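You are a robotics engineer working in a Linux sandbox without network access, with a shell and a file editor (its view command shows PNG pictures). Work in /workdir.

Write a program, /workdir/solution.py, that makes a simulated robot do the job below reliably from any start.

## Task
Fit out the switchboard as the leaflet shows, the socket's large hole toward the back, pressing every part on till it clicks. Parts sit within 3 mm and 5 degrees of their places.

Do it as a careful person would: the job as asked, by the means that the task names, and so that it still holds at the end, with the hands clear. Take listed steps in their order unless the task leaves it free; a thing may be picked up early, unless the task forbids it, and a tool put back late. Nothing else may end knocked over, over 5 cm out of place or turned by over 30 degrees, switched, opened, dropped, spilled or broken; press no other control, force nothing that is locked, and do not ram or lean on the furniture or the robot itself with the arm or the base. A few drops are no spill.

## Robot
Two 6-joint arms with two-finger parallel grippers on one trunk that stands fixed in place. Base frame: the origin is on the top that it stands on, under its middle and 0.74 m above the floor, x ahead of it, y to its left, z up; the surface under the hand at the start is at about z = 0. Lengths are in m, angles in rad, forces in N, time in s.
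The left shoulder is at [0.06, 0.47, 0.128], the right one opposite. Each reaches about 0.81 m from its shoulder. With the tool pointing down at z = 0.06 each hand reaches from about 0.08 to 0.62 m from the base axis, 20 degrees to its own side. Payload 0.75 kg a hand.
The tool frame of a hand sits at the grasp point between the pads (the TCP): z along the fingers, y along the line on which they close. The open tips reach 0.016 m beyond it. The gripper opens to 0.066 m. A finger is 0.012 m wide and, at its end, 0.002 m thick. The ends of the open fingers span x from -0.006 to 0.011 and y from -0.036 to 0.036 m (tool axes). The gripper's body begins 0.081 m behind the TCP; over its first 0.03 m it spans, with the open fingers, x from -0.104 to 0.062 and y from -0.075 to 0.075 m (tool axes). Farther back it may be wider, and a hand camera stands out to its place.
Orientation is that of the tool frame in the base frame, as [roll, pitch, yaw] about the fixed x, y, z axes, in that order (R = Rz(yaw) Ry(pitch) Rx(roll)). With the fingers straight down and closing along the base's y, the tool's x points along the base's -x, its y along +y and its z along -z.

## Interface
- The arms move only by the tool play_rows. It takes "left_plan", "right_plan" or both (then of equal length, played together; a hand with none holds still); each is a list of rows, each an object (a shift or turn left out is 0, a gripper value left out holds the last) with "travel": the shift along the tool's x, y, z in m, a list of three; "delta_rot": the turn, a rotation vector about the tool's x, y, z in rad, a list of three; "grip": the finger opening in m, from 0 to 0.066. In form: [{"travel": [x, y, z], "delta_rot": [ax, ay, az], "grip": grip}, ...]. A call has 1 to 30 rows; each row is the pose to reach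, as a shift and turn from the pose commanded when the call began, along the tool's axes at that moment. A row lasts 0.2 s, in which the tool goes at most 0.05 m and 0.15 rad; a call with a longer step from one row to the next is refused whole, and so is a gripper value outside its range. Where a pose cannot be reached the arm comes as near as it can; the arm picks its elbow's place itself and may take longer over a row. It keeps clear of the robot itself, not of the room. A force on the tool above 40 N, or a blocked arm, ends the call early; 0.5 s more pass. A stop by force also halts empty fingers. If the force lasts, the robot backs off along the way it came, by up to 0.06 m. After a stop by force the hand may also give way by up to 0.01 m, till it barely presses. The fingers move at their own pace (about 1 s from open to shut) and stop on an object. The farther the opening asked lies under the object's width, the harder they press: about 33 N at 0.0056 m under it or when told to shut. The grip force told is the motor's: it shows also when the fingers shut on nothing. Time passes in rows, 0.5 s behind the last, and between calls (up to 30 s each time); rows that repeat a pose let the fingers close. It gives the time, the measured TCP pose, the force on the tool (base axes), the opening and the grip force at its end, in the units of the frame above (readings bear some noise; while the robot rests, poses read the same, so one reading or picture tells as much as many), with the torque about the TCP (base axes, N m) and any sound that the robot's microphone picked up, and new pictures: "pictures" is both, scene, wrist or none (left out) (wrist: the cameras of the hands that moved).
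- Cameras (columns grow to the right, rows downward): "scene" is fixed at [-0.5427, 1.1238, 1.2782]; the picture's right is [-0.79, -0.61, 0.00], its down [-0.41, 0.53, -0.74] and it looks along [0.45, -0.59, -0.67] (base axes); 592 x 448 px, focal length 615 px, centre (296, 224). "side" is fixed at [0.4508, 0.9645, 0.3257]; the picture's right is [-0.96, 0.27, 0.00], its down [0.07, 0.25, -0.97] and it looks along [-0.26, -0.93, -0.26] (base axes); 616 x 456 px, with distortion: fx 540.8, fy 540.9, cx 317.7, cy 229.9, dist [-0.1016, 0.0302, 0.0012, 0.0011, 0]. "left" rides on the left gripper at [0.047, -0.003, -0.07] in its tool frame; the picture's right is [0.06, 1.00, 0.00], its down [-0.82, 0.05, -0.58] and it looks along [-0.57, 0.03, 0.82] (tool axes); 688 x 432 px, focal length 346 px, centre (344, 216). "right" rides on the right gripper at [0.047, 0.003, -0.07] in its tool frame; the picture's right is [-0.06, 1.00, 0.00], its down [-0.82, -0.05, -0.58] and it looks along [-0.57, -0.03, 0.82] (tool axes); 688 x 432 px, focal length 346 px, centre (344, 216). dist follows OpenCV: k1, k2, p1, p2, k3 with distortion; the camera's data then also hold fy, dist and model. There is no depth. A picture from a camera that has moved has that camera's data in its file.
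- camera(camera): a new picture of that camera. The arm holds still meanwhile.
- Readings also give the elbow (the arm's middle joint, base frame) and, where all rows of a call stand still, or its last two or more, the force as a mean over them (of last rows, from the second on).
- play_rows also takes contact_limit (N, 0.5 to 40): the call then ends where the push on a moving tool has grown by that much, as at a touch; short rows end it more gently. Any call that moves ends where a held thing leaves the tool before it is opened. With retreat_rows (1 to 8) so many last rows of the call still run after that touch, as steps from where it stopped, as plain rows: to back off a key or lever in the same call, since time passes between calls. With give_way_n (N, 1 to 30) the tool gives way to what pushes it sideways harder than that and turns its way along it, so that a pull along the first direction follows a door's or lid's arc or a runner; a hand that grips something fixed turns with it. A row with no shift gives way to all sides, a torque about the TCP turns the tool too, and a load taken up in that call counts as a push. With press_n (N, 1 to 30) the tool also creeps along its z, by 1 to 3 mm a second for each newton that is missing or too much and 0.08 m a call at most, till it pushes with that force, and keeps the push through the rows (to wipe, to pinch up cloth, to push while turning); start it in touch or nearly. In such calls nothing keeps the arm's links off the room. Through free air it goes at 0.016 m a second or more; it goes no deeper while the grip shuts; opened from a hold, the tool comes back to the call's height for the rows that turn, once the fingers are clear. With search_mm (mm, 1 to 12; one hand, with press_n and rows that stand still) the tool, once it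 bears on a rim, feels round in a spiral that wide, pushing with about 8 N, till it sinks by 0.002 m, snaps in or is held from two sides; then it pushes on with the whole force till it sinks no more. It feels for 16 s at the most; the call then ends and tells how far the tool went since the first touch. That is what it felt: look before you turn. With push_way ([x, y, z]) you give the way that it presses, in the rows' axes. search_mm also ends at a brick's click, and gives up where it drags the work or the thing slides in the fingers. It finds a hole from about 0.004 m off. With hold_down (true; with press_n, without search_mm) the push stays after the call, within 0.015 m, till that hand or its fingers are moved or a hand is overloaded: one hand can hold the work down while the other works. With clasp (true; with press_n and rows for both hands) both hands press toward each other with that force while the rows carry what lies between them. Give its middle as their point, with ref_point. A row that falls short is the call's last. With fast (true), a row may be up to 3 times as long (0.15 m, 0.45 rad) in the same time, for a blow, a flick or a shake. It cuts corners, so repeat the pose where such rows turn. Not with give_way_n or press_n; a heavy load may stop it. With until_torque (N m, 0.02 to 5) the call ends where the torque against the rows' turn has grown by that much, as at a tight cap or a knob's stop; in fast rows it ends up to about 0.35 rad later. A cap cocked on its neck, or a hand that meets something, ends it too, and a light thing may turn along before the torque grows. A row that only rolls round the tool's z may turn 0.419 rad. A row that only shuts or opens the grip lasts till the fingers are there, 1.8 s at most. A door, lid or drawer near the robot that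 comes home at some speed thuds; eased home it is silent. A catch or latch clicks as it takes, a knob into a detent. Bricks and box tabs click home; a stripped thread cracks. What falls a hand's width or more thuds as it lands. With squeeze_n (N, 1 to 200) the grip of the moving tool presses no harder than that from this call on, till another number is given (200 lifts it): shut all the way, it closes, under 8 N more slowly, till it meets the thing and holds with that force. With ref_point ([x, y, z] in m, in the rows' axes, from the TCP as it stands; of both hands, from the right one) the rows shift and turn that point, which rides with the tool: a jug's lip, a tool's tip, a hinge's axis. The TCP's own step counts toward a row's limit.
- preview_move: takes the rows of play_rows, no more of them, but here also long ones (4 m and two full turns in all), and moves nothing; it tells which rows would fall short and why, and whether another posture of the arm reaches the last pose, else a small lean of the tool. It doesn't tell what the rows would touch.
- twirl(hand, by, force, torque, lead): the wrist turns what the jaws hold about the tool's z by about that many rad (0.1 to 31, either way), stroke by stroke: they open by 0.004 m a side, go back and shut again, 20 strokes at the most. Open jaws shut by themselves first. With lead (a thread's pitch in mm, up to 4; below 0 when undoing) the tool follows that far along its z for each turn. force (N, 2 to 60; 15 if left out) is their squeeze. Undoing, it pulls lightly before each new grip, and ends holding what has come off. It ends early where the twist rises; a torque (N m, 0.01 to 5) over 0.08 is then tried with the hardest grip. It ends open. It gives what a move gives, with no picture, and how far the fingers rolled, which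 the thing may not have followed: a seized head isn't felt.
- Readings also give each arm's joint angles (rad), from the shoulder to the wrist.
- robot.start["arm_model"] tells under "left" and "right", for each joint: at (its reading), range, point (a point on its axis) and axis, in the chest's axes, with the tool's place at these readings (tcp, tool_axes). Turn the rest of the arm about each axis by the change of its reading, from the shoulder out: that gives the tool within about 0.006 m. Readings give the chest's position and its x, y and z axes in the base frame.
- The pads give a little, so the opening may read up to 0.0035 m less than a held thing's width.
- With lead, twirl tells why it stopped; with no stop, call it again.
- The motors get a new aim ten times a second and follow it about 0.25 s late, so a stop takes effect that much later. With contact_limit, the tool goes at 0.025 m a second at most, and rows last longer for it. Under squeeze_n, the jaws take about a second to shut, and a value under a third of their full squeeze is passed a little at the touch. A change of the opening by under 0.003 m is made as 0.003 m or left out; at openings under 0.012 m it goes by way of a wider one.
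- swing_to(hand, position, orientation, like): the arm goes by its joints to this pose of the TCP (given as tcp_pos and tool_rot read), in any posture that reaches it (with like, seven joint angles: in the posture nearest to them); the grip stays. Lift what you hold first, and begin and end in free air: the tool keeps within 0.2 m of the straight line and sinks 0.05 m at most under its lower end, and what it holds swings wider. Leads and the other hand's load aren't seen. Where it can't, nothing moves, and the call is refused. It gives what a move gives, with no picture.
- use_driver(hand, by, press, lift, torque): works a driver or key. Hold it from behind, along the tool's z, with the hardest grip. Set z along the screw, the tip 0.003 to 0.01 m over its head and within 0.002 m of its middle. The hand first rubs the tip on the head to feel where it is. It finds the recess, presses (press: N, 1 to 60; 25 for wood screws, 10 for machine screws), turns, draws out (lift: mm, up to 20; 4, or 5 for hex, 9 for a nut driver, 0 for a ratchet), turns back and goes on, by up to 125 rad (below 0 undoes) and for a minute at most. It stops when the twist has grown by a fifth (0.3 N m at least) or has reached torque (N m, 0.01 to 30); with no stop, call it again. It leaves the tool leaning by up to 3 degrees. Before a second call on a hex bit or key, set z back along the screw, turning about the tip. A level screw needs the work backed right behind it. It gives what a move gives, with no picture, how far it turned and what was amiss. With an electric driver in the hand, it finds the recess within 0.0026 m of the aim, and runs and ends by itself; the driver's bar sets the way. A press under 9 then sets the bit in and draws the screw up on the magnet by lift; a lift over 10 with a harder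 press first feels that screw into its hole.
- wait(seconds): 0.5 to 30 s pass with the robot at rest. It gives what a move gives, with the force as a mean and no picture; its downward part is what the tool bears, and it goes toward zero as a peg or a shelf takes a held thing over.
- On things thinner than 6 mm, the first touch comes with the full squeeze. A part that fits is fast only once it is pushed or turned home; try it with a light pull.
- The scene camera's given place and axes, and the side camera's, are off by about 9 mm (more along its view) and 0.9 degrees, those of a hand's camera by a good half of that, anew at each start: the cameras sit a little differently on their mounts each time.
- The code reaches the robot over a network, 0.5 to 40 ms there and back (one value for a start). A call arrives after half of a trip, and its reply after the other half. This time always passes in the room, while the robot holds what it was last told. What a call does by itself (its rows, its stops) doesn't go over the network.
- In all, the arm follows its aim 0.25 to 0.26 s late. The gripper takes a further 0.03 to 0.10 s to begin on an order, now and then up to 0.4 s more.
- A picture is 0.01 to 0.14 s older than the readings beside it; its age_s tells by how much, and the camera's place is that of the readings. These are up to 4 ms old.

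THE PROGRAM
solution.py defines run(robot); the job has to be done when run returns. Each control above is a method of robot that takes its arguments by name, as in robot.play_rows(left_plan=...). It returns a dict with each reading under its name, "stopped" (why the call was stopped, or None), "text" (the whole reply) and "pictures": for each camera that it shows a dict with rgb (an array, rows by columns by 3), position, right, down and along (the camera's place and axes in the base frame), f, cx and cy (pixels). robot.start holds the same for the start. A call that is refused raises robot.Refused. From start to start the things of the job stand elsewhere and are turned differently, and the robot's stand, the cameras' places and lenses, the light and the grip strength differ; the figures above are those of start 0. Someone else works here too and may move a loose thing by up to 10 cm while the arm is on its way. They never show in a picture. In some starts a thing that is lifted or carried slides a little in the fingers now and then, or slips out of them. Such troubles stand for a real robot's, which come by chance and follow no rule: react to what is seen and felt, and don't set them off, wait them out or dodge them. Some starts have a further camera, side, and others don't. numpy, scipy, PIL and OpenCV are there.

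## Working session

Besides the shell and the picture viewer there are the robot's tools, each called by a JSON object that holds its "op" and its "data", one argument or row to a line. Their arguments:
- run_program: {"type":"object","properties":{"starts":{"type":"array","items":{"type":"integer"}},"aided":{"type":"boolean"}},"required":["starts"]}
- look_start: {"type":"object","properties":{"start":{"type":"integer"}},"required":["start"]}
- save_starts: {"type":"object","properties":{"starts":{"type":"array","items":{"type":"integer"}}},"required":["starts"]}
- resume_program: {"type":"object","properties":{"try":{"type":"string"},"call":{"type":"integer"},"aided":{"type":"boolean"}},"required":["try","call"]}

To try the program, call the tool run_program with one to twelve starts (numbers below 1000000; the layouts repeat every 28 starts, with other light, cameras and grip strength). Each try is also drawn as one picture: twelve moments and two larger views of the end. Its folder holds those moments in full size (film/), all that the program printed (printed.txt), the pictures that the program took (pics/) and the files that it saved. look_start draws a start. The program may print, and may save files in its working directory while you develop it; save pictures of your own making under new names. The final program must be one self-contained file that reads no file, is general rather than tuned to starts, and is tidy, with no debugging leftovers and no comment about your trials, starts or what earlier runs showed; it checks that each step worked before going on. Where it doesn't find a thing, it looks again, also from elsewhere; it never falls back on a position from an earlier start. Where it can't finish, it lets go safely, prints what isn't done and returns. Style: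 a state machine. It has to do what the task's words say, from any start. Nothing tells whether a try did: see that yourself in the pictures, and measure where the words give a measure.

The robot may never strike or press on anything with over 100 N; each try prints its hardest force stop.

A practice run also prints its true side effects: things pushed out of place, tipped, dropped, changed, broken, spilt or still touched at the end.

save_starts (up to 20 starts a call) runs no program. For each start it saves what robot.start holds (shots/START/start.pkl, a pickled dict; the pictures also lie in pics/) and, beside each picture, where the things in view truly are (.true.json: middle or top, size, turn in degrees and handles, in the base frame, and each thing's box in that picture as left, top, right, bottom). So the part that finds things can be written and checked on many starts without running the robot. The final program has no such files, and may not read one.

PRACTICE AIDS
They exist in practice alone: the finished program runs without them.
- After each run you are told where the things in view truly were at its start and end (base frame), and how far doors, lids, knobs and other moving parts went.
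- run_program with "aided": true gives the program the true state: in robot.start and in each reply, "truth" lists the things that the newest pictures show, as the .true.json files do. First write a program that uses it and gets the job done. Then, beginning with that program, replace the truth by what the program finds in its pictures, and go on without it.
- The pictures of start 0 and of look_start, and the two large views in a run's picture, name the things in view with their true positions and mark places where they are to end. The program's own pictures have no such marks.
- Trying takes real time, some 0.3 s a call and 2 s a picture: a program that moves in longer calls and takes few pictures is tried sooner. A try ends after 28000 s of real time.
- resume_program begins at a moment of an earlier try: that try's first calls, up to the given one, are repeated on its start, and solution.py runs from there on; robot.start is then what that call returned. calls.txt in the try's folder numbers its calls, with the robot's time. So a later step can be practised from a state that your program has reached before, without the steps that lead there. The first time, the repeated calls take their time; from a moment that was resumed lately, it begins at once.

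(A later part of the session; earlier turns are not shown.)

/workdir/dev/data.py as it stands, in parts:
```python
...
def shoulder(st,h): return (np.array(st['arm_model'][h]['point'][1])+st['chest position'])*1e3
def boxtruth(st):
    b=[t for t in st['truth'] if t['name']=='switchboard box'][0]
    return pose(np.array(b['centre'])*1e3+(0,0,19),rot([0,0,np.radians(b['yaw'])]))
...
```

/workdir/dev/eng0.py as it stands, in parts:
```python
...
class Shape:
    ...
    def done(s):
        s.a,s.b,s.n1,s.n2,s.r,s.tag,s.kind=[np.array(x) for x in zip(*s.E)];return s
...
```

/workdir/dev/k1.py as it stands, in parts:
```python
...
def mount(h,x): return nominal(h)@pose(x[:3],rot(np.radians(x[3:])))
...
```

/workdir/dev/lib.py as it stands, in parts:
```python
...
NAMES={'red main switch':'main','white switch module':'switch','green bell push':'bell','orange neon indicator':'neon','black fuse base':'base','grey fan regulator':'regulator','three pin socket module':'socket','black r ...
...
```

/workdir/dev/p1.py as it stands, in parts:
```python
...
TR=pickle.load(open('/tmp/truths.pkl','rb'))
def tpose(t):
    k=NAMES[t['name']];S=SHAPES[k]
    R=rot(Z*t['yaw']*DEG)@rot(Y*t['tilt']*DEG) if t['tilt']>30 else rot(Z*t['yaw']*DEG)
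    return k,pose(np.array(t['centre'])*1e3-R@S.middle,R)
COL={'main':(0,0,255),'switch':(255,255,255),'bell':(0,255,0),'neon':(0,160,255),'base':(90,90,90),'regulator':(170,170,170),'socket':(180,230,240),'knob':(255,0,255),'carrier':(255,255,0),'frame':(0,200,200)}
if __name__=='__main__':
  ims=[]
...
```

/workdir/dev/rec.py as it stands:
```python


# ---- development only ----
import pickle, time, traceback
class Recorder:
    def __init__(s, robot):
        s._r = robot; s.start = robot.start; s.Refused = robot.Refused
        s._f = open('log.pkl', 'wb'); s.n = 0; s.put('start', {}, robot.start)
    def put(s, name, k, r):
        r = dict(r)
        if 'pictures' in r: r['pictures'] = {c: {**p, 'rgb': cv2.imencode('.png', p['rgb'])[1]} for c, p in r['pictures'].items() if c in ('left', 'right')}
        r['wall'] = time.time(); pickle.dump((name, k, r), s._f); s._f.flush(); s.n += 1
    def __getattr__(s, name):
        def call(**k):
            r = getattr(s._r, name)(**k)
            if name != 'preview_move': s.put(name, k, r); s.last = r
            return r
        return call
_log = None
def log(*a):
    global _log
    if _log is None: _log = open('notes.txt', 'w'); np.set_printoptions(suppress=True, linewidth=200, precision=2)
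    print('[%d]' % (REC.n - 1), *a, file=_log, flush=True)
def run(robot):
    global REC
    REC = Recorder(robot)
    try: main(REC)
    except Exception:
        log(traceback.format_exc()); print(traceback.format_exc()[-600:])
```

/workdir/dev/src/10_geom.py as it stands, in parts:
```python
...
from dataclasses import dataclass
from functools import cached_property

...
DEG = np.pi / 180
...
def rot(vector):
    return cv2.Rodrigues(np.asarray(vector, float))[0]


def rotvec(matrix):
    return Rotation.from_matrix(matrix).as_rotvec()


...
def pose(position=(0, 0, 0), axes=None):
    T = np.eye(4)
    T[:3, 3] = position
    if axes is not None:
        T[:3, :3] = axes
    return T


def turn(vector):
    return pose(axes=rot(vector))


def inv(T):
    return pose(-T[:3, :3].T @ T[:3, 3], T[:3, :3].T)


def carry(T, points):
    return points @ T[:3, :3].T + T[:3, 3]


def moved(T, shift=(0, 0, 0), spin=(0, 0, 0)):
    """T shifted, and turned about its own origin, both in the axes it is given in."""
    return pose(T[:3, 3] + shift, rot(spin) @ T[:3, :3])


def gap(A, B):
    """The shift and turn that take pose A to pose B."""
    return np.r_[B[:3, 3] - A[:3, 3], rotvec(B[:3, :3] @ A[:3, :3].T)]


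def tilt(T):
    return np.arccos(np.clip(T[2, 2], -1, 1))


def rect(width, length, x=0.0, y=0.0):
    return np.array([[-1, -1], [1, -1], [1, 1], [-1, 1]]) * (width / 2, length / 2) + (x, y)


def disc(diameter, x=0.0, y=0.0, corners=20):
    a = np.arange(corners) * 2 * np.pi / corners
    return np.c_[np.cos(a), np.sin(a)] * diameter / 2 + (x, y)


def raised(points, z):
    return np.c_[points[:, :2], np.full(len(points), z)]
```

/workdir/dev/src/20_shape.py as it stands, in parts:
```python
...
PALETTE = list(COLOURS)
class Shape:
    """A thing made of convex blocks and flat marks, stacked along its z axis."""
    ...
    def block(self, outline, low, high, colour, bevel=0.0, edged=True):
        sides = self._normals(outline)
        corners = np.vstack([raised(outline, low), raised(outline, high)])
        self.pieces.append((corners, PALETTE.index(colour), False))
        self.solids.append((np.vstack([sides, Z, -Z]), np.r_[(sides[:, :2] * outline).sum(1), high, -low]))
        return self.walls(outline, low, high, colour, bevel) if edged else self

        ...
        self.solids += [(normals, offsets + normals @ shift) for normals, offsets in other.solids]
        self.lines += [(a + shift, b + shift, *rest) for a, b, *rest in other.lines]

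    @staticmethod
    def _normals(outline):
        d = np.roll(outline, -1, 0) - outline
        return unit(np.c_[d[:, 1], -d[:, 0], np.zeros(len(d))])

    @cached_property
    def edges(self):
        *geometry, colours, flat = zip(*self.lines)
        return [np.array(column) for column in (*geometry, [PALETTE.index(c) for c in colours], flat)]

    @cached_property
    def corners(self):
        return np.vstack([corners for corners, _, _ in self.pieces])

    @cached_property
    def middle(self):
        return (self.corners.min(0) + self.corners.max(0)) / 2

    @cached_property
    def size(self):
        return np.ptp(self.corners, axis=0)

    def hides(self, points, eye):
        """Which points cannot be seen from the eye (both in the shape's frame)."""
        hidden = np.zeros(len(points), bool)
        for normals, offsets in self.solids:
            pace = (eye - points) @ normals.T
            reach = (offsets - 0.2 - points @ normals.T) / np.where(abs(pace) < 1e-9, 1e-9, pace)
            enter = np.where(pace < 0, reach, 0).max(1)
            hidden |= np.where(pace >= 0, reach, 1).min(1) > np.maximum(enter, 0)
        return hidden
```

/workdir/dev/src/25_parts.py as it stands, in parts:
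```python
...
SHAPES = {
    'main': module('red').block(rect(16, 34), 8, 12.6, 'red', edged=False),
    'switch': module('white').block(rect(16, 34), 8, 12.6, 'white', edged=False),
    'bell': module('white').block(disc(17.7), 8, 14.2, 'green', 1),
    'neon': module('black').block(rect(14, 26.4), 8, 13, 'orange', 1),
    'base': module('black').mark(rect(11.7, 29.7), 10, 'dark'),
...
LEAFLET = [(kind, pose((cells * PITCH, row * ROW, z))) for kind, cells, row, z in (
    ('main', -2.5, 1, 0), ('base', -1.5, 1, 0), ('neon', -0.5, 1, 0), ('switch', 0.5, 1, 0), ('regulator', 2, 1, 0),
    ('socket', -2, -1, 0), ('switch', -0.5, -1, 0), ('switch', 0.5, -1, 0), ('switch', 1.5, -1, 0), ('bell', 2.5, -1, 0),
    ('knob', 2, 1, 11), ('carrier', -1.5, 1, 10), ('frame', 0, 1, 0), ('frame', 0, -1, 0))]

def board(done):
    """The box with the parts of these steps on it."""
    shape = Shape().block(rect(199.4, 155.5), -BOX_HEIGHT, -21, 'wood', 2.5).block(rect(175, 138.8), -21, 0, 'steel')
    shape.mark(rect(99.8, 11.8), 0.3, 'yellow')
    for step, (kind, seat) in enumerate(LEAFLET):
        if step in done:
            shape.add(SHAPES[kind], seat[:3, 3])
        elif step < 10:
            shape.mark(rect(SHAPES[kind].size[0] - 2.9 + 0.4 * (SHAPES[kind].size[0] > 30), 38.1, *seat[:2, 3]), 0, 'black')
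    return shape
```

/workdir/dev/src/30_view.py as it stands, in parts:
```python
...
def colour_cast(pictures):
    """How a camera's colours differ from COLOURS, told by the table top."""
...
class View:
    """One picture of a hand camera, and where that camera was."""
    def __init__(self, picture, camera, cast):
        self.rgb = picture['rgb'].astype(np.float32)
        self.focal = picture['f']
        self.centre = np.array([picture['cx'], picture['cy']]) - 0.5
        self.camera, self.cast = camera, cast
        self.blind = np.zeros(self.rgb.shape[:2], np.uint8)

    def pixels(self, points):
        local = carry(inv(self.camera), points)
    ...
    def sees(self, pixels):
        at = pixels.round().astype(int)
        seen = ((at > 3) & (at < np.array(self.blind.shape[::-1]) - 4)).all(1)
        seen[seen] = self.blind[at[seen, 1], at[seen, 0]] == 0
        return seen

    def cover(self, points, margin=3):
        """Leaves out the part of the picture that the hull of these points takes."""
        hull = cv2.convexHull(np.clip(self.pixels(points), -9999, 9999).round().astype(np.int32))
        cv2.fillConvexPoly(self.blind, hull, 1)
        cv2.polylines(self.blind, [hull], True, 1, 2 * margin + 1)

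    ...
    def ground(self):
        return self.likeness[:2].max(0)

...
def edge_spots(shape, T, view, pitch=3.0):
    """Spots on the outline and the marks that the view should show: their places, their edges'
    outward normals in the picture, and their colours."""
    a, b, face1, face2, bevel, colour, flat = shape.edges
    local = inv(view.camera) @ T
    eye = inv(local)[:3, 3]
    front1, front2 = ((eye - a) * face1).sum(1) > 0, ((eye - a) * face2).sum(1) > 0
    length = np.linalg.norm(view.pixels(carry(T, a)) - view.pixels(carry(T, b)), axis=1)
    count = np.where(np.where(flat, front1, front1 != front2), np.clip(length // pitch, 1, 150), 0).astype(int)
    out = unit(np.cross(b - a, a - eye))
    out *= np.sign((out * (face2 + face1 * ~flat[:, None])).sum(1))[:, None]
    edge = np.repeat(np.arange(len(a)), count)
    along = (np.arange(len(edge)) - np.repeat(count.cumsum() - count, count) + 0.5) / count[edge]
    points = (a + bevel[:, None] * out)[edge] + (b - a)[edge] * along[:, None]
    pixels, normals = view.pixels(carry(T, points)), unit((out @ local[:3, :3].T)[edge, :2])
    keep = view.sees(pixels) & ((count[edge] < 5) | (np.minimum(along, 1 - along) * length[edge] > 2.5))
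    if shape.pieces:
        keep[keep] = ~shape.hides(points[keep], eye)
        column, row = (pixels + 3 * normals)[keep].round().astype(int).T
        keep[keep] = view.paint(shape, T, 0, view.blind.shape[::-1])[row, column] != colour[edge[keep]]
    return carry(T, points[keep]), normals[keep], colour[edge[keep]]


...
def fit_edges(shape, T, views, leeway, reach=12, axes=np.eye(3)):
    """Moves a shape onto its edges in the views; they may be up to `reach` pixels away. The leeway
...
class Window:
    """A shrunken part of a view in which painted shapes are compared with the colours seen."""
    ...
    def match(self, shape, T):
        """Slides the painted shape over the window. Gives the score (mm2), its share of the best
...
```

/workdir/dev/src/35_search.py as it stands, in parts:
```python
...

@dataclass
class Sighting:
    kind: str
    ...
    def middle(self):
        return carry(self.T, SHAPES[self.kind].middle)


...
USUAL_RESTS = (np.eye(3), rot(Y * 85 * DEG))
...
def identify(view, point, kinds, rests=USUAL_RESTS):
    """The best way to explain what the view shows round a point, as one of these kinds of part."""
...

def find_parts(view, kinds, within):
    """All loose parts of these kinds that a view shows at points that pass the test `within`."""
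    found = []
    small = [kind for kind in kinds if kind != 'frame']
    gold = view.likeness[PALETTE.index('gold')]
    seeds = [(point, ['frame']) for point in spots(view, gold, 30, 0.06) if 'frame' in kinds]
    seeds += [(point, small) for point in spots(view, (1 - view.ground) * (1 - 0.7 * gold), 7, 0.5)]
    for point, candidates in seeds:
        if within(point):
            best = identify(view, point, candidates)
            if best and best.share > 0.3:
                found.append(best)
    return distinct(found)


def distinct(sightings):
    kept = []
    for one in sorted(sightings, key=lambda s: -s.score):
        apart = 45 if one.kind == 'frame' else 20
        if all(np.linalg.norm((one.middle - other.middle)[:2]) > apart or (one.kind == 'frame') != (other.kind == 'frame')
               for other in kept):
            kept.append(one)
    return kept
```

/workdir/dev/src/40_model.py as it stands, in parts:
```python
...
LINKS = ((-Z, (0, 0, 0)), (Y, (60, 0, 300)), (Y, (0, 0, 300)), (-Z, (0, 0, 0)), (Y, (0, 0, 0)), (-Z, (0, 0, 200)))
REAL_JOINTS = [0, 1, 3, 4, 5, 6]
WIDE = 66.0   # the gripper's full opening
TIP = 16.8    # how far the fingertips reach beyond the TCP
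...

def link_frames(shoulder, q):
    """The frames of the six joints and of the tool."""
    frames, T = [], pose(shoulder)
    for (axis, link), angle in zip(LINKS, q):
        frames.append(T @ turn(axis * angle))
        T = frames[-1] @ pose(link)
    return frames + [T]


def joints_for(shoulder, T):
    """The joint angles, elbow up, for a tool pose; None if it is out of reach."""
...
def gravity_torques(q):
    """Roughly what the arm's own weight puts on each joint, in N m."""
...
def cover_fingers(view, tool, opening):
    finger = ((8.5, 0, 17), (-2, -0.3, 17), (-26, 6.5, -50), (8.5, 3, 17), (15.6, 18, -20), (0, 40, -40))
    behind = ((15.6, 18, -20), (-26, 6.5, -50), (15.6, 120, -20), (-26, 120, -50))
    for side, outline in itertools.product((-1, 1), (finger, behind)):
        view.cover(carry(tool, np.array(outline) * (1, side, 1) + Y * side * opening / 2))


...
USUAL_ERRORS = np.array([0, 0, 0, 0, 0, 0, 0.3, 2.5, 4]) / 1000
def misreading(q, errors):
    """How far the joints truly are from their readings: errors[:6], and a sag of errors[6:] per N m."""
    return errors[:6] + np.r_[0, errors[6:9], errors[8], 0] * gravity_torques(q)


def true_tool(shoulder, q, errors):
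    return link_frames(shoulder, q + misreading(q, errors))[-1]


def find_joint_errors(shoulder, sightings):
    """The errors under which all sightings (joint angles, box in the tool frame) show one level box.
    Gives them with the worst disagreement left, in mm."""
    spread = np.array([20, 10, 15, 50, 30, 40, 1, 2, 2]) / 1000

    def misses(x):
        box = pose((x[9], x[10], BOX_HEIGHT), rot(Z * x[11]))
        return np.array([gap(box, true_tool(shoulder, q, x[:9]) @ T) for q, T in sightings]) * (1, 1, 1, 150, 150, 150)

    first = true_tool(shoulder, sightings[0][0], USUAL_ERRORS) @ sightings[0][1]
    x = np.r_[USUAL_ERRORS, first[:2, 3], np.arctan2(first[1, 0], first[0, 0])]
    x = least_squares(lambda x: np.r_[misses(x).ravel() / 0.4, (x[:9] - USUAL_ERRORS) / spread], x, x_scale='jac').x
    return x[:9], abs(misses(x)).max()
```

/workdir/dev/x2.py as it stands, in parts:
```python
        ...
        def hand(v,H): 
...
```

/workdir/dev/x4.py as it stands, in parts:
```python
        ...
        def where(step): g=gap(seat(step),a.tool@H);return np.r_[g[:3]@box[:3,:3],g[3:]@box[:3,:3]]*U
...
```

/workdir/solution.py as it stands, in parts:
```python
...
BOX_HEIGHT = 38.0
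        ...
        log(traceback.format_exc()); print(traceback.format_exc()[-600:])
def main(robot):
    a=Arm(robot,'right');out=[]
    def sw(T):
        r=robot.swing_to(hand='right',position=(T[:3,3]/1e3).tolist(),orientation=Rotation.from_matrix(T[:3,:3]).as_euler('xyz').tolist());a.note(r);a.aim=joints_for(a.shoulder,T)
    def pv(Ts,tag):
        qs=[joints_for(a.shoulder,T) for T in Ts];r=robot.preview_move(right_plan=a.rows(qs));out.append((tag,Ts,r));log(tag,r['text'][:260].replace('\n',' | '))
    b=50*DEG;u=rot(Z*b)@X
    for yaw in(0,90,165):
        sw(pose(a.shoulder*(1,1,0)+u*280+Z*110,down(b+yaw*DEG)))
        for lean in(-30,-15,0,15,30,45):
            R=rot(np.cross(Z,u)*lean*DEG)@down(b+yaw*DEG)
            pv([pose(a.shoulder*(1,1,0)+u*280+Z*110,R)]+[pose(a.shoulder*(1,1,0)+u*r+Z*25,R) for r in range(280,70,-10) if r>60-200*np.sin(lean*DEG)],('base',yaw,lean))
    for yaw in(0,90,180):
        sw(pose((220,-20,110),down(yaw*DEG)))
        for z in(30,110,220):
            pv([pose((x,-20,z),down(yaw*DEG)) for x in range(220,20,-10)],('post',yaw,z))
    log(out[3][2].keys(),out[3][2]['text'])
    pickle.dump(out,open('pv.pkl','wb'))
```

```bash
cd /workdir/dev; python3 - <<'E'
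import re
p='src/10_geom.py';s=open(p).read()
s=s.replace('''def rect(width''','''def heading(T):
    return np.arctan2(T[1, 0] - T[0, 1], T[0, 0] + T[1, 1])


def apart(a, b):
    """The distance between two points, seen from above."""
    return np.hypot(a[0] - b[0], a[1] - b[1])


def lattice(low, high, pitch):
    steps = [np.linspace(a, b, int(np.ceil(abs(b - a) / pitch)) + 1) for a, b in zip(low, high)]
    return np.stack(np.meshgrid(*steps), -1).reshape(-1, len(steps))


def rect(width''')
s=s.replace('''def raised(points, z):
    return np.c_[points[:, :2], np.full(len(points), z)]
''','''def raised(points, *heights):
    return np.vstack([np.c_[points[:, :2], np.full(len(points), z)] for z in heights])
''')
s=s.replace('from functools import cached_property','from enum import Enum, auto\nfrom functools import cache, cached_property')
open(p,'w').write(s)
p='src/20_shape.py';s=open(p).read()
s=s.replace("corners = np.vstack([raised(outline, low), raised(outline, high)])\n        self.pieces.append((corners, PALETTE.index(colour), False))","self.pieces.append((raised(outline, low, high), PALETTE.index(colour), False))")
s=s.replace('''    def hides(self''','''    @cached_property
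    def bounds(self):
        """The lowest and highest corner of each block."""
        return [(corners.min(0), corners.max(0)) for corners, _, flat in self.pieces if not flat]

    def hides(self''')
open(p,'w').write(s)
p='src/30_view.py';s=open(p).read()
s=s.replace("        self.blind = np.zeros(self.rgb.shape[:2], np.uint8)\n","        self.blind = np.zeros(self.rgb.shape[:2], np.uint8)\n        self.screens = []   # shapes, with their poses, that may hide what is looked for\n")
s=s.replace('''    @cached_property
    def likeness''','''    def cover_shape(self, shape, T):
        for corners, _, _ in shape.pieces:
            self.cover(carry(T, corners))

    @cached_property
    def likeness''')
s=s.replace('''    if shape.pieces:
        keep[keep]''','''    for screen, place in view.screens:
        keep[keep] = ~screen.hides(carry(inv(place) @ T, points[keep]), carry(inv(place), view.camera[:3, 3]))
    if shape.pieces:
        keep[keep]''')
open(p,'w').write(s)
p='src/40_model.py';s=open(p).read()
s=s.replace("REAL_JOINTS = [0, 1, 3, 4, 5, 6]\n","")
i=s.index('def find_joint_errors')
s=s[:i]+'''def find_joint_errors(shoulders, sightings):
    """Each arm's errors under which all sightings (arm's number, joint angles, box in the tool frame)
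    show one level box. Gives them with the worst disagreement left; above 3 it is not to be trusted."""
    spread = np.array([20, 10, 15, 50, 30, 40, 1, 2, 2]) / 1000

    def misses(x):
        box, errors = pose((x[0], x[1], BOX_HEIGHT), rot(Z * x[2])), x[3:].reshape(-1, 9)
        seen = np.array([gap(box, true_tool(shoulders[k], q, errors[k]) @ T) for k, q, T in sightings])
        return np.r_[(seen * (1, 1, 1, 150, 150, 150)).ravel() / 0.4, ((errors - USUAL_ERRORS) / spread).ravel()]

    k, q, T = sightings[0]
    first = true_tool(shoulders[k], q, USUAL_ERRORS) @ T
    fit = least_squares(misses, np.r_[first[:2, 3], heading(first), np.tile(USUAL_ERRORS, len(shoulders))], x_scale='jac')
    return fit.x[3:].reshape(-1, 9), abs(fit.fun).max() / 2


def hand_points(opening):
    """Points all over the hand, in the tool frame; a fourth column holds the margin that each needs."""
    points = []
    for z in (TIP, 12, 6, -2, -10, -20, -32, -45):
        back, front, thick, margin = (np.interp(z, (-45, -20, TIP), values) for values in
                                      ((-24, -15, -1.6), (24, 15.6, 7.5), (28, 18, 2.4), (8, 4, 0)))
        for x, y in lattice((back, opening / 2), (front, opening / 2 + thick), 12):
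            points += [(x, y, z, margin), (x, -y, z, margin)]
    return np.vstack([points, HAND_BODY])


'''
s=s.replace('''

def link_frames''','''HAND_BODY = np.vstack([lattice((*low, 12), (*high, 12), pitch) for low, high, pitch in (
    ((-24, -75, -105), (24, 75, -60), 25), ((-106, -28, -150), (-20, 28, -95), 30),
    ((20, -25, -110), (64, 25, -72), 25), ((-35, -35, -230), (35, 35, -140), 45))])


def link_frames''',1)
open(p,'w').write(s)
E
cat > src/50_arm.py <<'E'
# ---------------------------------------------------------------- one arm

class Trouble(Exception):
    """A step did not work out."""


def down(yaw, pitch=0.0):
    """Tool axes with the fingers down; a pitch turns the hand camera toward straight down."""
    return rot(Z * yaw) @ rot(Y * (np.pi + pitch))


def joint_lag(q):
    """How far a command has to lead each joint to hold it, and how much more to move it."""
    torque = gravity_torques(q)
    return (-np.array([0, 2.9, 3.2, 5, 5, 0]) * torque / 1000,
            np.array([2.5, 3.5 + 1.75 * abs(torque[1]), 8.5, 4, 5, 3.5]) / 1000)


class Arm:
    """Moves one arm to true poses in spite of its misreading, sagging and sticking joints.
    It keeps the joint angles as read (q) and as commanded (aim)."""

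    def __init__(self, robot, name):
        start = robot.start
        self.robot, self.name = robot, name
        self.shoulder = (np.array(start['arm_model'][name]['point'][1]) + start['chest position']) * 1000
        self.side = np.sign(self.shoulder[1])
        self.errors = USUAL_ERRORS
        self.clicked = False
        self.note(start)
        self.aim = self.q
        picture = start['pictures'][name]
        axes = Rotation.from_matrix(np.array([picture[key] for key in ('right', 'down', 'along')]).T).as_matrix()
        self.mount = inv(self.as_read(self.q)) @ pose(np.array(picture['position']) * 1000, axes)
        self.cast = colour_cast([picture])

    def note(self, reply):
        axes = Rotation.from_euler('xyz', reply[self.name + '_tool_rot']).as_matrix()
        q = joints_for(self.shoulder, pose(np.array(reply[self.name + '_tcp_pos']) * 1000, axes))
        self.q = self.q if q is None else q
        self.opening = reply[self.name + '_opening'] * 1000
        self.force = np.array(reply[self.name + '_wrist_force'])
        self.clicked |= any(sound in str(reply.get('heard')) for sound in ('snap', 'click'))
        if reply.get('heard'): log('   heard', reply['heard'])  # dev

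    def as_read(self, q):
        return link_frames(self.shoulder, q)[-1]

    def tool_at(self, q):
        return true_tool(self.shoulder, q, self.errors)

    @property
    def tool(self):
        return self.tool_at(self.q)

    def bearing(self, point):
        return np.arctan2(point[1] - self.shoulder[1], point[0] - self.shoulder[0])

    def room(self, q):
        """How far a posture is from the joints' limits, and from swinging the elbow out beside the robot."""
        overhang = -300 * np.sin(q[1]) * np.sin(q[0]) * self.side + 46 * abs(np.cos(q[0]))
        return min((128 - overhang) / 150, 2 * (1.2 - q[1]), (q[2] - 0.35) / 2, 1.9 - abs(q[3]),
                   q[4] - 0.3, 2.18 - q[4], 3.0 - abs(q[5]))

    def room_at(self, T):
        q = joints_for(self.shoulder, T)
        return -1 if q is None else self.room(q - self.errors[:6])

    def joints(self, T):
        """The joint readings at which the tool truly is at T."""
        if self.room_at(T) < -0.02:
            raise Trouble(f'the {self.name} arm does not reach there')
        q = joints_for(self.shoulder, T)
        return q - misreading(q, self.errors)

    def drawn_in(self, q, share):
        """A posture on the way from q to one with the hand upright, high and at an easy distance."""
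        easy = joints_for(self.shoulder, pose(self.shoulder + (300, 0, 110), down(0)))
        return q + share * (np.r_[q[0], easy[1:5], q[5]] - q)

    def route(self, start, end, pace=30):
        """Joint angles from start to end, about `pace` mm apart, the tool's height changing evenly."""
        first, last = self.as_read(start), self.as_read(end)
        swing = abs(end - start)
        count = int(max(swing @ (600, 600, 500, 200, 200, 0) / 50, np.linalg.norm(gap(first, last)[:3]) / pace,
                        (swing[[0, 3, 4, 5]].sum() + abs((end - start)[1:3].sum())) / 0.125)) + 1
        steps = []
        for share in np.arange(1, count + 1) / count:
            q = start + (end - start) * share
            T = self.as_read(q)
            T[2, 3] = first[2, 3] + (last[2, 3] - first[2, 3]) * share
            level = joints_for(self.shoulder, T)
            steps.append(q if level is None or level[2] < 0.35 or self.room(level) < min(self.room(q), 0) else level)
        return steps

    def play(self, aims, grip=None):
        """Commands these joint angles, with rows in between where they lie far apart."""
        poses = [self.as_read(self.aim)]
        for aim in aims:
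            step = gap(poses[-1], self.as_read(aim))
            count = int(max(np.linalg.norm(step[:3]) / 0.048e3, np.linalg.norm(step[3:]) / 0.145)) + 1
            poses += [moved(poses[-1], *(step * (k + 1) / count).reshape(2, 3)) for k in range(count)]
        fingers = {} if grip is None else {'grip': min(grip, WIDE) / 1000}
        for first in range(0, len(poses) - 1, 30):
            steps = [inv(poses[first]) @ T for T in poses[first + 1:first + 31]]
            rows = [{'travel': (T[:3, 3] / 1000).tolist(), 'delta_rot': rotvec(T[:3, :3]).tolist(), **fingers}
                    for T in steps]
            reply = self.robot.play_rows(**{self.name + '_plan': rows})
            self.note(reply)
            if reply['stopped'] or 'out of reach' in reply['text']:
                log('   STOP', reply['stopped'], reply['text'][:400])  # dev
                self.aim = self.q
                raise Trouble(f'the {self.name} arm was stopped')
        self.aim = aims[-1]

    def follow(self, path, grip=None):
        """Leads the joints along a path, each command ahead of it by what the joint lags."""
        hold, slip = joint_lag(self.q)
        aims, reached, lead = [], self.q, np.clip(self.aim - self.q - hold, -2 * slip, 2 * slip)
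        for q in path:
            hold, slip = joint_lag(q)
            way = np.sign(q - reached) * (abs(q - reached) > 0.0012)
            stiff = (way * lead > slip) & (abs(q - self.q) < 0.015)
            lead, reached = np.where((way == 0) | stiff, lead, way * slip), np.where(way == 0, reached, q)
            aims.append(reached + hold + lead)
        self.play(aims + aims[-1:], grip)

    def go(self, T, within=np.inf, pace=30, grip=None):
        """Moves the tool to a pose nearby, and corrects it a few times if it isn't within so many mm."""
        for _ in range(4):
            self.follow(self.route(self.q, self.joints(T), pace), grip)
            miss = gap(self.tool, T)
            if np.linalg.norm(miss * (1, 1, 0.4, 0, 0, 0)) < within:
                break

    def rise(self, height, pace=15):
        """Straight up as far as the arm can, to that much at most."""
        for share in (1, 0.75, 0.5, 0.25):
            if self.room_at(moved(self.tool, Z * height * share)) > -0.02:
                return self.go(moved(self.tool, Z * height * share), pace=pace)

    def push(self, shift):
        """Shifts the command alone: against something, each mm gives about 1.3 N."""
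        aim = joints_for(self.shoulder, moved(self.as_read(self.aim), shift))
        if aim is None:
            raise Trouble(f'the {self.name} arm does not reach there')
        self.play([aim] * 2)

    @property
    def strain(self):
        """How far the command lies below the tool, beyond what it takes to move it."""
        return self.as_read(self.q + joint_lag(self.q)[0])[2, 3] - self.as_read(self.aim)[2, 3]

    def relax(self):
        self.play([self.q + joint_lag(self.q)[0]] * 2)

    def grip(self, opening):
        self.play([self.aim] * 2, opening)

    def reset_aim(self):
        """Makes the commanded pose known again; the hand has to be in free air."""
        aim = self.q + joint_lag(self.q)[0]
        T = self.as_read(aim)
        self.note(self.robot.swing_to(hand=self.name, position=(T[:3, 3] / 1000).tolist(),
                                      orientation=Rotation.from_matrix(T[:3, :3]).as_euler('xyz').tolist()))
        self.aim = aim

    def picture(self):
        return self.robot.camera(camera=self.name)['pictures'][self.name]

    def view(self):
        view = View(self.picture(), self.tool @ self.mount, self.cast)
        cover_fingers(view, self.tool, self.opening)
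        return view

    def viewpoints(self, point, distance, yaw, pitch):
        """Tool poses whose camera has a point at that distance, clear of the fingers; the nearest
        to the given yaw and pitch first."""
        changes = itertools.product(range(-180, 180, 15), range(-40, 41, 5))
        for more_yaw, more_pitch in sorted(changes, key=lambda c: np.hypot(c[0] / 3, c[1])):
            axes = down(yaw + more_yaw * DEG, pitch + more_pitch * DEG)
            T = pose(point - axes @ (self.mount[:3, 3] + distance * (rot(-Y * 18 * DEG) @ Z)), axes)
            if self.room_at(T) > 0.03:
                yield T


E
sed -i 's|/ 0.048e3|/ 48|' src/50_arm.py
cat > build.py <<'E'
import sys,glob
s=''.join(open(f).read() for f in sorted(glob.glob('/workdir/dev/src/*.py')))
if len(sys.argv)>1: s=s.replace('def run(robot)','def main(robot)')+open('/workdir/dev/rec.py').read()+''.join(open('/workdir/dev/'+f).read() for f in sys.argv[1:] if f!='dev')
else: s=''.join(l for l in s.splitlines(True) if not l.rstrip().endswith('# dev')).rstrip()+'\n'
compile(s,'solution.py','exec')
open('/workdir/solution.py','w').write(s)
E
sed -i '1a def log(*a): pass' lib.py; python3 -c "
from lib import *
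print(len(HAND_BODY),len(hand_points(50)))"
```

```text
153 311
```

```bash
cd /workdir/dev; python3 - <<'E'
p='src/35_search.py';s=open(p).read()
i=s.index('def distinct')
s=s[:i]+'''def distinct(sightings):
    """Of several sightings of one thing, the best."""
    def same(a, b):
        if a.kind == b.kind == 'frame':
            return (abs(carry(inv(a.T), b.middle)[:2]) < (140, 45)).all()
        return 'frame' not in (a.kind, b.kind) and apart(a.middle, b.middle) < 20

    kept = []
    for one in sorted(sightings, key=lambda s: -s.score):
        if not any(same(other, one) for other in kept):
            kept.append(one)
    return kept


def spun(T, angle):
    return T @ turn(Z * angle)


def refine(view, part):
    """Fits a part's pose to its edges in a near view, level if it may be so."""
    shape, starts = SHAPES[part.kind], [part.T]
    if part.kind == 'socket':
        window = Window(view, part.middle, 40, 3)
        starts = [max((window.match(shape, spun(part.T, k * np.pi / 2)) for k in range(4)), key=lambda m: m[0])[2]]
    if part.kind == 'regulator':
        starts.append(spun(part.T, np.pi / 2))
    fits = []
    for T in starts:
        free, met = fit_edges(shape, T, [view], (4, 4, 4, 8, 8, 6))
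        fits.append((met - 0.08, met, free))
        if tilt(T) < 20 * DEG:
            level = pose(carry(T, shape.middle), rot(Z * heading(T))) @ pose(-shape.middle)
            level, met = fit_edges(shape, level, [view], (3, 3, 3, 0.5, 0.5, 5))
            fits.append((met, met, level))
    log('   refine', part.kind, ['%.2f/%.0f' % (f[1], tilt(f[2]) / DEG) for f in fits])  # dev
    _, part.met, part.T = max(fits, key=lambda fit: fit[0])


'''
s=s.replace("@dataclass\nclass Sighting","@dataclass(eq=False)\nclass Sighting")
open(p,'w').write(s)
E
cat > src/60_bench.py <<'E'
# ---------------------------------------------------------------- the table and what is on it

CELL = 5
MAP = np.dstack([*np.mgrid[0:621:CELL, -620:621:CELL], np.full((125, 249), 3)])   # points on the table
GROUND_HEIGHTS = (0, 6)   # of the table, and of the boards on it
SHEET = Shape().block(rect(100, 420, 50), 0, 282, 'white')   # the leaflet's stand, from the middle of its foot
SHEET_LEAN = turn(Y * 20 * DEG)
BREADTH = 600             # the hands stay within this of the robot's middle


class Obstacles:
    """Tells how near the hand comes to shapes at their poses, to the table and to the robot's own body."""

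    def __init__(self, things, pillars):
        blocks = [(T @ pose((low + high) / 2), (high - low) / 2) for shape, T in things for low, high in shape.bounds]
        self.poses, self.halves = (np.array(column) for column in zip(*blocks))
        self.spans = (abs(self.poses[:, :3, :3]) * self.halves[:, None]).sum(2)
        self.pillars = pillars

    def distances(self, points):
        """From each point to the nearest thing; beyond 40 mm it is not told exactly."""
        middles = self.poses[:, :3, 3]
        near = ((middles - self.spans < points.max(0) + 40) & (middles + self.spans > points.min(0) - 40)).all(1)
        local = (points - middles[near, None]) @ self.poses[near, :3, :3]
        x, y, z = points.T
        return np.min([(abs(local) - self.halves[near, None]).max(2).min(0, initial=40), BREADTH - abs(y),
                       *(np.maximum(np.hypot(x - a, y - b) - radius, z - top) for a, b, radius, top in self.pillars)], 0)

    def clearance(self, tool, points):
        """The least distance that the points (in the tool frame) keep beyond their margins."""
        world, margins = carry(tool, points[:, :3]), points[:, 3]
        return (np.minimum(self.distances(world), world[:, 2] + 4 - margins / 3) - margins).min()


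class Bench:
    """What is known of the box, the loose parts, the leaflet and the bare ground between them."""

    def __init__(self, shoulders):
        self.pillars = [(0, 0, 35, 500)] + [(x, y, 88, 170) for x, y, _ in shoulders]
        self.box = pose((270, 0, BOX_HEIGHT), rot(-Z * np.pi / 2))   # where the search for it begins
        self.sheet = pose((390, 0, 0)) @ SHEET_LEAN                  # kept clear of until it is seen
        self.done = []
        self.loose = []
        self.ground = np.full((2, *MAP.shape[:2]), np.nan)

    @property
    def board(self):
        return board(tuple(self.done))

    @property
    def level_box(self):
        return pose((*self.box[:2, 3], BOX_HEIGHT), rot(Z * heading(self.box)))

    @property
    def missing(self):
        return [kind for step, (kind, _) in enumerate(LEAFLET) if step not in self.done]

    def obstacles(self, parts=True, but=None):
        loose = [(SHAPES[part.kind], part.T) for part in self.loose if parts and part is not but]
        return Obstacles([(self.board, self.level_box), (SHEET, self.sheet)] + loose, self.pillars)

    def map_ground(self, view):
        points = MAP.reshape(-1, 3)
        pixels = view.pixels(points)
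        seen = view.sees(pixels) & (np.linalg.norm(points - view.camera[:3, 3], axis=1) < 480)
        columns, rows = pixels[seen].round().astype(int).T
        new, known = view.likeness[:2, rows, columns], self.ground.reshape(2, -1)
        known[:, seen] = np.where(np.isnan(known[:, seen]), new, (known[:, seen] + new) / 2)

    def find_sheet(self):
        """Finds the leaflet as the long straight-edged patch that hides the table behind the box."""
        bare, best = np.nan_to_num(self.ground.sum(0) - 0.5).astype(np.float32), 0.1
        around = np.dstack(np.mgrid[-260:261:CELL, -260:261:CELL])
        for yaw in np.arange(-24, 25, 2) * DEG:
            x, y = (around @ rot(Z * yaw)[:2, :2]).transpose(2, 0, 1)
            weights = ((abs(x) < 40) & (abs(y) < 240)) * np.where((x > 0) & (abs(y) < 210), -1, 1)
            scores = cv2.filter2D(bare, -1, (weights / abs(weights).sum()).astype(np.float32),
                                  borderType=cv2.BORDER_CONSTANT) * (MAP[..., 0] > 330)
            if scores.max() > best:
                best, (x, y, _) = scores.max(), MAP.reshape(-1, 3)[scores.argmax()]
                self.sheet = pose((x, y, 0), rot(Z * yaw)) @ SHEET_LEAN
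        log('   sheet', self.sheet[:2, 3], heading(self.sheet) / DEG, best)  # dev

    def mask(self, view):
        """Leaves the box, the leaflet and the robot's feet out of a view."""
        view.cover_shape(self.board, self.level_box)
        view.cover(carry(self.sheet, raised(rect(1, 430), 0, 150)))
        for x, y, radius, _ in self.pillars:
            view.cover(raised(disc(2 * radius + 20, x, y), 0, 10))
            view.cover(raised(disc(radius + 35, x, y), 0, 120))

    def take_stock(self, views, centre=None, radius=np.inf, rests=USUAL_RESTS):
        """Brings the list of loose parts up to date, as far as the views show the table round a point."""
        fixed = self.obstacles(parts=False)

        def within(point):
            on_table = 30 < point[0] < 520 and fixed.distances(raised(point[None], 10))[0] > 5
            return on_table and (centre is None or apart(point, centre) < radius)

        def shown(part):
            corners = carry(part.T, SHAPES[part.kind].corners)
            return within(part.middle) and any(view.sees(view.pixels(corners)).mean() > 0.6 for view in views)

        for view in views:
            self.mask(view)
        found = [part for view in views for part in find_parts(view, sorted(set(self.missing)), within, rests)]
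        self.loose = distinct(found + [part for part in self.loose if not shown(part)])

    def free_places(self, but):
        """Points on flat, bare ground, each with how far that reaches round it; the roomiest first."""
        points = MAP.reshape(-1, 3) * (1, 1, 3)
        clear = (self.obstacles(but=but).distances(points) > 3).reshape(MAP.shape[:2])
        bare = [ndimage.median_filter(np.nan_to_num(ground), 3) > 0.55 for ground in self.ground]
        rooms = np.array([ndimage.distance_transform_edt(np.pad(one & clear, 1))[1:-1, 1:-1] * CELL for one in bare])
        room = rooms.max(0) * (MAP[..., 0] > 90) * (MAP[..., 0] < 390) * (abs(MAP[..., 1]) < 420)
        for x, y, _, _ in self.pillars[1:]:
            room *= np.hypot(MAP[..., 0] - x, MAP[..., 1] - y) > 240
        places = []
        while room.max() >= 35 and len(places) < 14:
            at = np.unravel_index(room.argmax(), room.shape)
            places.append((np.array([*MAP[at][:2], GROUND_HEIGHTS[rooms[:, at[0], at[1]].argmax()]]), room[at]))
            room[np.linalg.norm(MAP - MAP[at], axis=2) < 65] = 0
        return places


E
cat > src/70_plan.py <<'E'
# ---------------------------------------------------------------- choosing grips

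@dataclass
class Grasp:
    T: np.ndarray     # the tool in the part's frame
    width: float
    cost: float       # how poor a hold it is
    seating: float    # and how poor for seating the part


def seating_cost(kind, T):
    """A part is seated with the fingers at its ends and the hand nearly straight over it."""
    lean = np.arccos(np.clip(-T[2, 2], -1, 1))
    return (lean / (12 * DEG)) ** 2 if lean < 27 * DEG and (kind == 'knob' or abs(T[1, 1]) > 0.9) else np.inf


@cache
def grasps_for(kind):
    """The grips on a part's face piece, from all sides; in need, also from face to back."""
    shape = SHAPES[kind]
    low, high = shape.bounds[0 if kind in ('knob', 'frame') else 1]
    level, grasps = high[2] / 2, []
    if kind == 'knob':
        ways = [(pose(Z * level, rot(Z * spin * DEG)), shape.size[1], 0) for spin in range(0, 180, 30)]
    else:
        ways = [(pose(Z * level), shape.size[1], 0)]
    if kind not in ('knob', 'frame'):
        ways += [(pose(Z * level, rot(Z * np.pi / 2)), shape.size[0], 3),
                 (pose(shape.middle, rot(X * np.pi / 2)), shape.size[2], 6)]
    for (centre, width, cost), flip, pitch in itertools.product(ways, (0, np.pi), np.arange(-180, 180, 7.5) * DEG):
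        depth = level / 2 - 3 * abs(np.sin(pitch)) if abs(pitch) < 27 * DEG and not cost else 4.0
        T = centre @ pose(axes=down(flip, pitch)) @ pose((-2.2, 0, depth - TIP))
        grasps.append(Grasp(T, width, cost, seating_cost(kind, T)))
    return grasps


def turns_alike(kind):
    """The turns about its face's normal after which a part looks the same."""
    return np.arange(0, 360, {'socket': 360, 'knob': 15}.get(kind, 180)) * DEG


class Planner:
    """Finds the cheapest series of moves that takes a part to its seat. Where one move can't do it,
    the part is set down on the way: to stand it up, to turn it, or for the other hand."""

    EXTRA_MOVE = 12

    def __init__(self, bench, arms, part, step, shunned):
        self.bench, self.arms, self.part, self.shunned = bench, arms, part, shunned
        self.grasps = grasps_for(part.kind)
        self.obstacles = bench.obstacles(but=part)
        self.seats = [spun(bench.level_box @ LEAFLET[step][1], angle) for angle in turns_alike(part.kind)]

    def cost(self, arm, T, grasp):
        """What it costs to have the hand at a part that stands at T."""
        tool = T @ grasp.T
        if -tool[2, 2] < np.cos(56 * DEG) or apart(T[:, 3], arm.shoulder) > 740:
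            return np.inf
        room = min(arm.room_at(tool), arm.room_at(moved(tool, Z * 45)) + 0.02)
        clear = self.obstacles.clearance(tool, hand_points(grasp.width + 6)) if room > 0.03 else -1
        if clear < 0:
            return np.inf
        failures = sum(name == arm.name and np.linalg.norm(gap(tool, other) * (1, 1, 1, 100, 100, 100)) < 30
                       for name, other in self.shunned)
        return (np.arccos(min(-tool[2, 2], 1)) / (30 * DEG)) ** 2 + 0.3 / room + 5 * np.exp(-clear / 3) + 5 * failures

    def costs(self, T):
        return np.array([[self.cost(arm, T, grasp) + grasp.cost for grasp in self.grasps] for arm in self.arms])

    def seating(self, arm, grasp):
        """The cost of seating the part out of this grip, and the way round to do it."""
        if np.isinf(grasp.seating):
            return np.inf, None
        return min(((self.cost(arm, T, grasp) + grasp.seating, T) for T in self.seats), key=lambda way: way[0])

    @cached_property
    def finishing(self):
        return np.array([[self.seating(arm, grasp)[0] for grasp in self.grasps] for arm in self.arms])

    @cached_property
    def stages(self):
        """Poses to set the part down in, the costs of all grips there, and the cost from there to the end."""
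        kind = self.part.kind
        shape, rests = SHAPES[kind], [np.eye(3)]
        if tilt(self.part.T) > 45 * DEG and kind != 'frame':
            rests.append(rot(Y * (90 if kind in ('knob', 'carrier') else 84) * DEG))
        poses = []
        for (place, room), rest in itertools.product(self.bench.free_places(self.part), rests):
            for yaw in range(0, 30 if kind == 'knob' and rest[2, 2] > 0.9 else 360, 30):
                R = rot(Z * yaw * DEG) @ rest
                if room > np.linalg.norm(shape.size[:2]) / 2 * (0.7 if kind == 'frame' else 1) + 8:
                    poses.append(pose(place - np.r_[R[:2] @ shape.middle, (shape.corners @ R[2]).min()], R))
        costs = np.array([self.costs(T) for T in poses]).reshape(-1, *self.finishing.shape)
        onward = self.finishing
        for _ in range(3):
            rest = (costs + onward).min((1, 2), initial=np.inf) + self.EXTRA_MOVE
            onward = np.minimum(self.finishing, (costs + rest[:, None, None]).min(0, initial=np.inf))
        return poses, onward, rest

    def first_grip(self):
        """The arm and the grasp to begin with."""
        here = self.costs(self.part.T)
        total = here + self.finishing
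        if total.min() > self.EXTRA_MOVE + 6:
            total = here + self.stages[1]
        if np.isinf(total.min()):
            raise Trouble(f'no grip on the {self.part.kind} leads to its place')
        arm, grasp = np.unravel_index(total.argmin(), total.shape)
        log('   plan cost %.1f (here %.1f, direct %.1f)' % (total.min(), here[arm, grasp], (here + self.finishing).min()))  # dev
        return self.arms[arm], self.grasps[grasp]

    def destination(self, arm, grasp, may_seat=True):
        """Where to take the part that is held like this, and whether that is its seat."""
        cost, seat = self.seating(arm, grasp) if may_seat else (np.inf, None)
        if cost > self.EXTRA_MOVE + 3:
            poses, _, rest = self.stages
            totals = [self.cost(arm, T, grasp) + min(onward, 1000) for T, onward in zip(poses, rest)]
            if min(totals, default=np.inf) < cost:
                return poses[np.argmin(totals)], False
        if np.isinf(cost):
            raise Trouble(f'there is no place to take the {self.part.kind} to')
        return seat, True


E
python3 - <<'E'
p='/workdir/dev/src/35_search.py';s=open(p).read()
s=s.replace("def find_parts(view, kinds, within):","def find_parts(view, kinds, within, rests):").replace("identify(view, point, candidates)","identify(view, point, candidates, rests)")
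open(p,'w').write(s)
p='/workdir/dev/src/25_parts.py';s=open(p).read()
s=s.replace("def board(done):","@cache\ndef board(done):")
open(p,'w').write(s)
p='/workdir/dev/src/40_model.py';s=open(p).read()
s=s.replace("def hand_points(opening):","@cache\ndef hand_points(opening):")
open(p,'w').write(s)
E
cat > p3.py <<'E'
from p1 import *
class A(Arm):
    def __init__(s,name): s.name=name;s.side=1 if name=='left' else -1;s.shoulder=np.array([60,470.*s.side,128]);s.errors=USUAL_ERRORS
ARMS=[A('left'),A('right')]
def world(l,rng):
    b=Bench([a.shoulder for a in ARMS]);ts=TR[l];t=[t for t in ts if t['name']=='switchboard box'][0]
    b.box=pose(np.array(t['centre'])*1e3+(0,0,19),rot(Z*t['yaw']*DEG));b.sheet=b.box@pose((0,140,-38),rot(Z*np.pi/2))@SHEET_LEAN
    b.ground[0]=1;b.ground[1]=0;L=carry(inv(b.box),MAP*1.)
    on=(abs(abs(L[...,0])-261)<135)&(abs(L[...,1]-10)<85);b.ground[0][on]=0;b.ground[1][on]=1
    for t in ts:
        if t['name'] in NAMES:
            k,T=tpose(t);b.loose.append(Sighting(k,T,1,1))
            d=b.loose[-1].middle[0]+28-b.sheet[0,3]
            if d>0 and abs(T[1,3])<230: b.sheet[0,3]+=d
    return b
if __name__=='__main__':
  for l in map(int,sys.argv[1:]) if len(sys.argv)>1 else sorted(TR):
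    b=world(l,None);out=[];t0=time.time()
    for step,(kind,seat) in enumerate(LEAFLET):
        c=sorted([p for p in b.loose if p.kind==kind],key=lambda p:-p.T[1,3])
        if not c: out.append(kind+':absent');b.done.append(step);continue
        rest=sorted([s for s in range(step,14) if LEAFLET[s][0]==kind],key=lambda s:tuple(LEAFLET[s][1][:2,3]))
        part=c[min(rest.index(step),len(c)-1)];txt=''
        try:
          for n in range(5):
            P=Planner(b,ARMS,part,step,[]);arm,g=P.first_grip();T,seated=P.destination(arm,g)
            cl=lambda T:P.obstacles.clearance(T@g.T,hand_points(g.width+6));ln=lambda T:np.arccos(-(T@g.T)[2,2])/DEG
            if n or not seated or g.seating>1 or cl(part.T)<2 or min(arm.room_at(T@g.T),arm.room_at(part.T@g.T))<.1: txt+=' %s%s(%.0f c%.0f>%.0f%s)'%(arm.name[0],'!' if g.cost else '',ln(part.T),cl(part.T),ln(T),'' if seated else ' @%d,%d t%.0f'%(T[0,3],T[1,3],tilt(T)/DEG))
            if seated: break
            part.T=T
        except Trouble as e: txt+=' FAIL '+str(e)[:12]
        if txt: out.append(f'{step}{kind[:4]}'+txt)
        b.loose.remove(part);b.done.append(step)
    print(l,'%.0fs'%(time.time()-t0),' | '.join(out),flush=True)
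E
python3 p3.py 0 1 4 7
```

```text
0 40s 6swit l(39 c16>45 @165,130 t0) l(0 c21>0) | 8swit r(16 c11>36 @283,-294 t84) r(39 c10>45 @330,-215 t0) r(0 c20>0) | 10knob r(22 c8>22) | 11carr l(0 c14>0 @297,213 t90) l(38 c13>52 @300,215 t0) l(0 c21>0)
1 55s 0main l(18 c9>2 @108,150 t84) l(39 c10>45 @170,175 t0) l(0 c21>0) | 4regu r(15 c22>15) | 6swit l(5 c4>13 @108,150 t84) l(39 c10>45 @170,175 t0) l(0 c21>0) | 7swit l(27 c15>45 @110,150 t0) l(0 c21>0) | 8swit r(13 c6>13 @290,-271 t84) r(46 c10>38 @290,-270 t0) r(0 c27>0)
4 38s 6swit l(6 c17>6 @284,313 t84) l(39 c16>45 @165,130 t0) l(0 c21>0) | 10knob r(38 c6>38 @165,-205 t0) r(0 c8>0) | 11carr l(0 c14>0 @297,213 t90) l(45 c11>45 @300,215 t0) l(0 c21>0)
7 67s 0main l!(10 c10>10 @163,194 t84) l(39 c10>45 @165,130 t0) l(0 c21>0) | 6swit l(7 c16>2 @163,194 t84) l(39 c10>45 @165,130 t0) l(0 c21>0) | 8swit r(17 c7>13 @298,-259 t84) r(39 c15>45 @300,-260 t0) r(0 c27>0) | 9bell r(12 c14>29 @299,-254 t84) r(39 c16>45 @290,-190 t0) r(0 c27>0) | 10knob r(23 c8>22)
```

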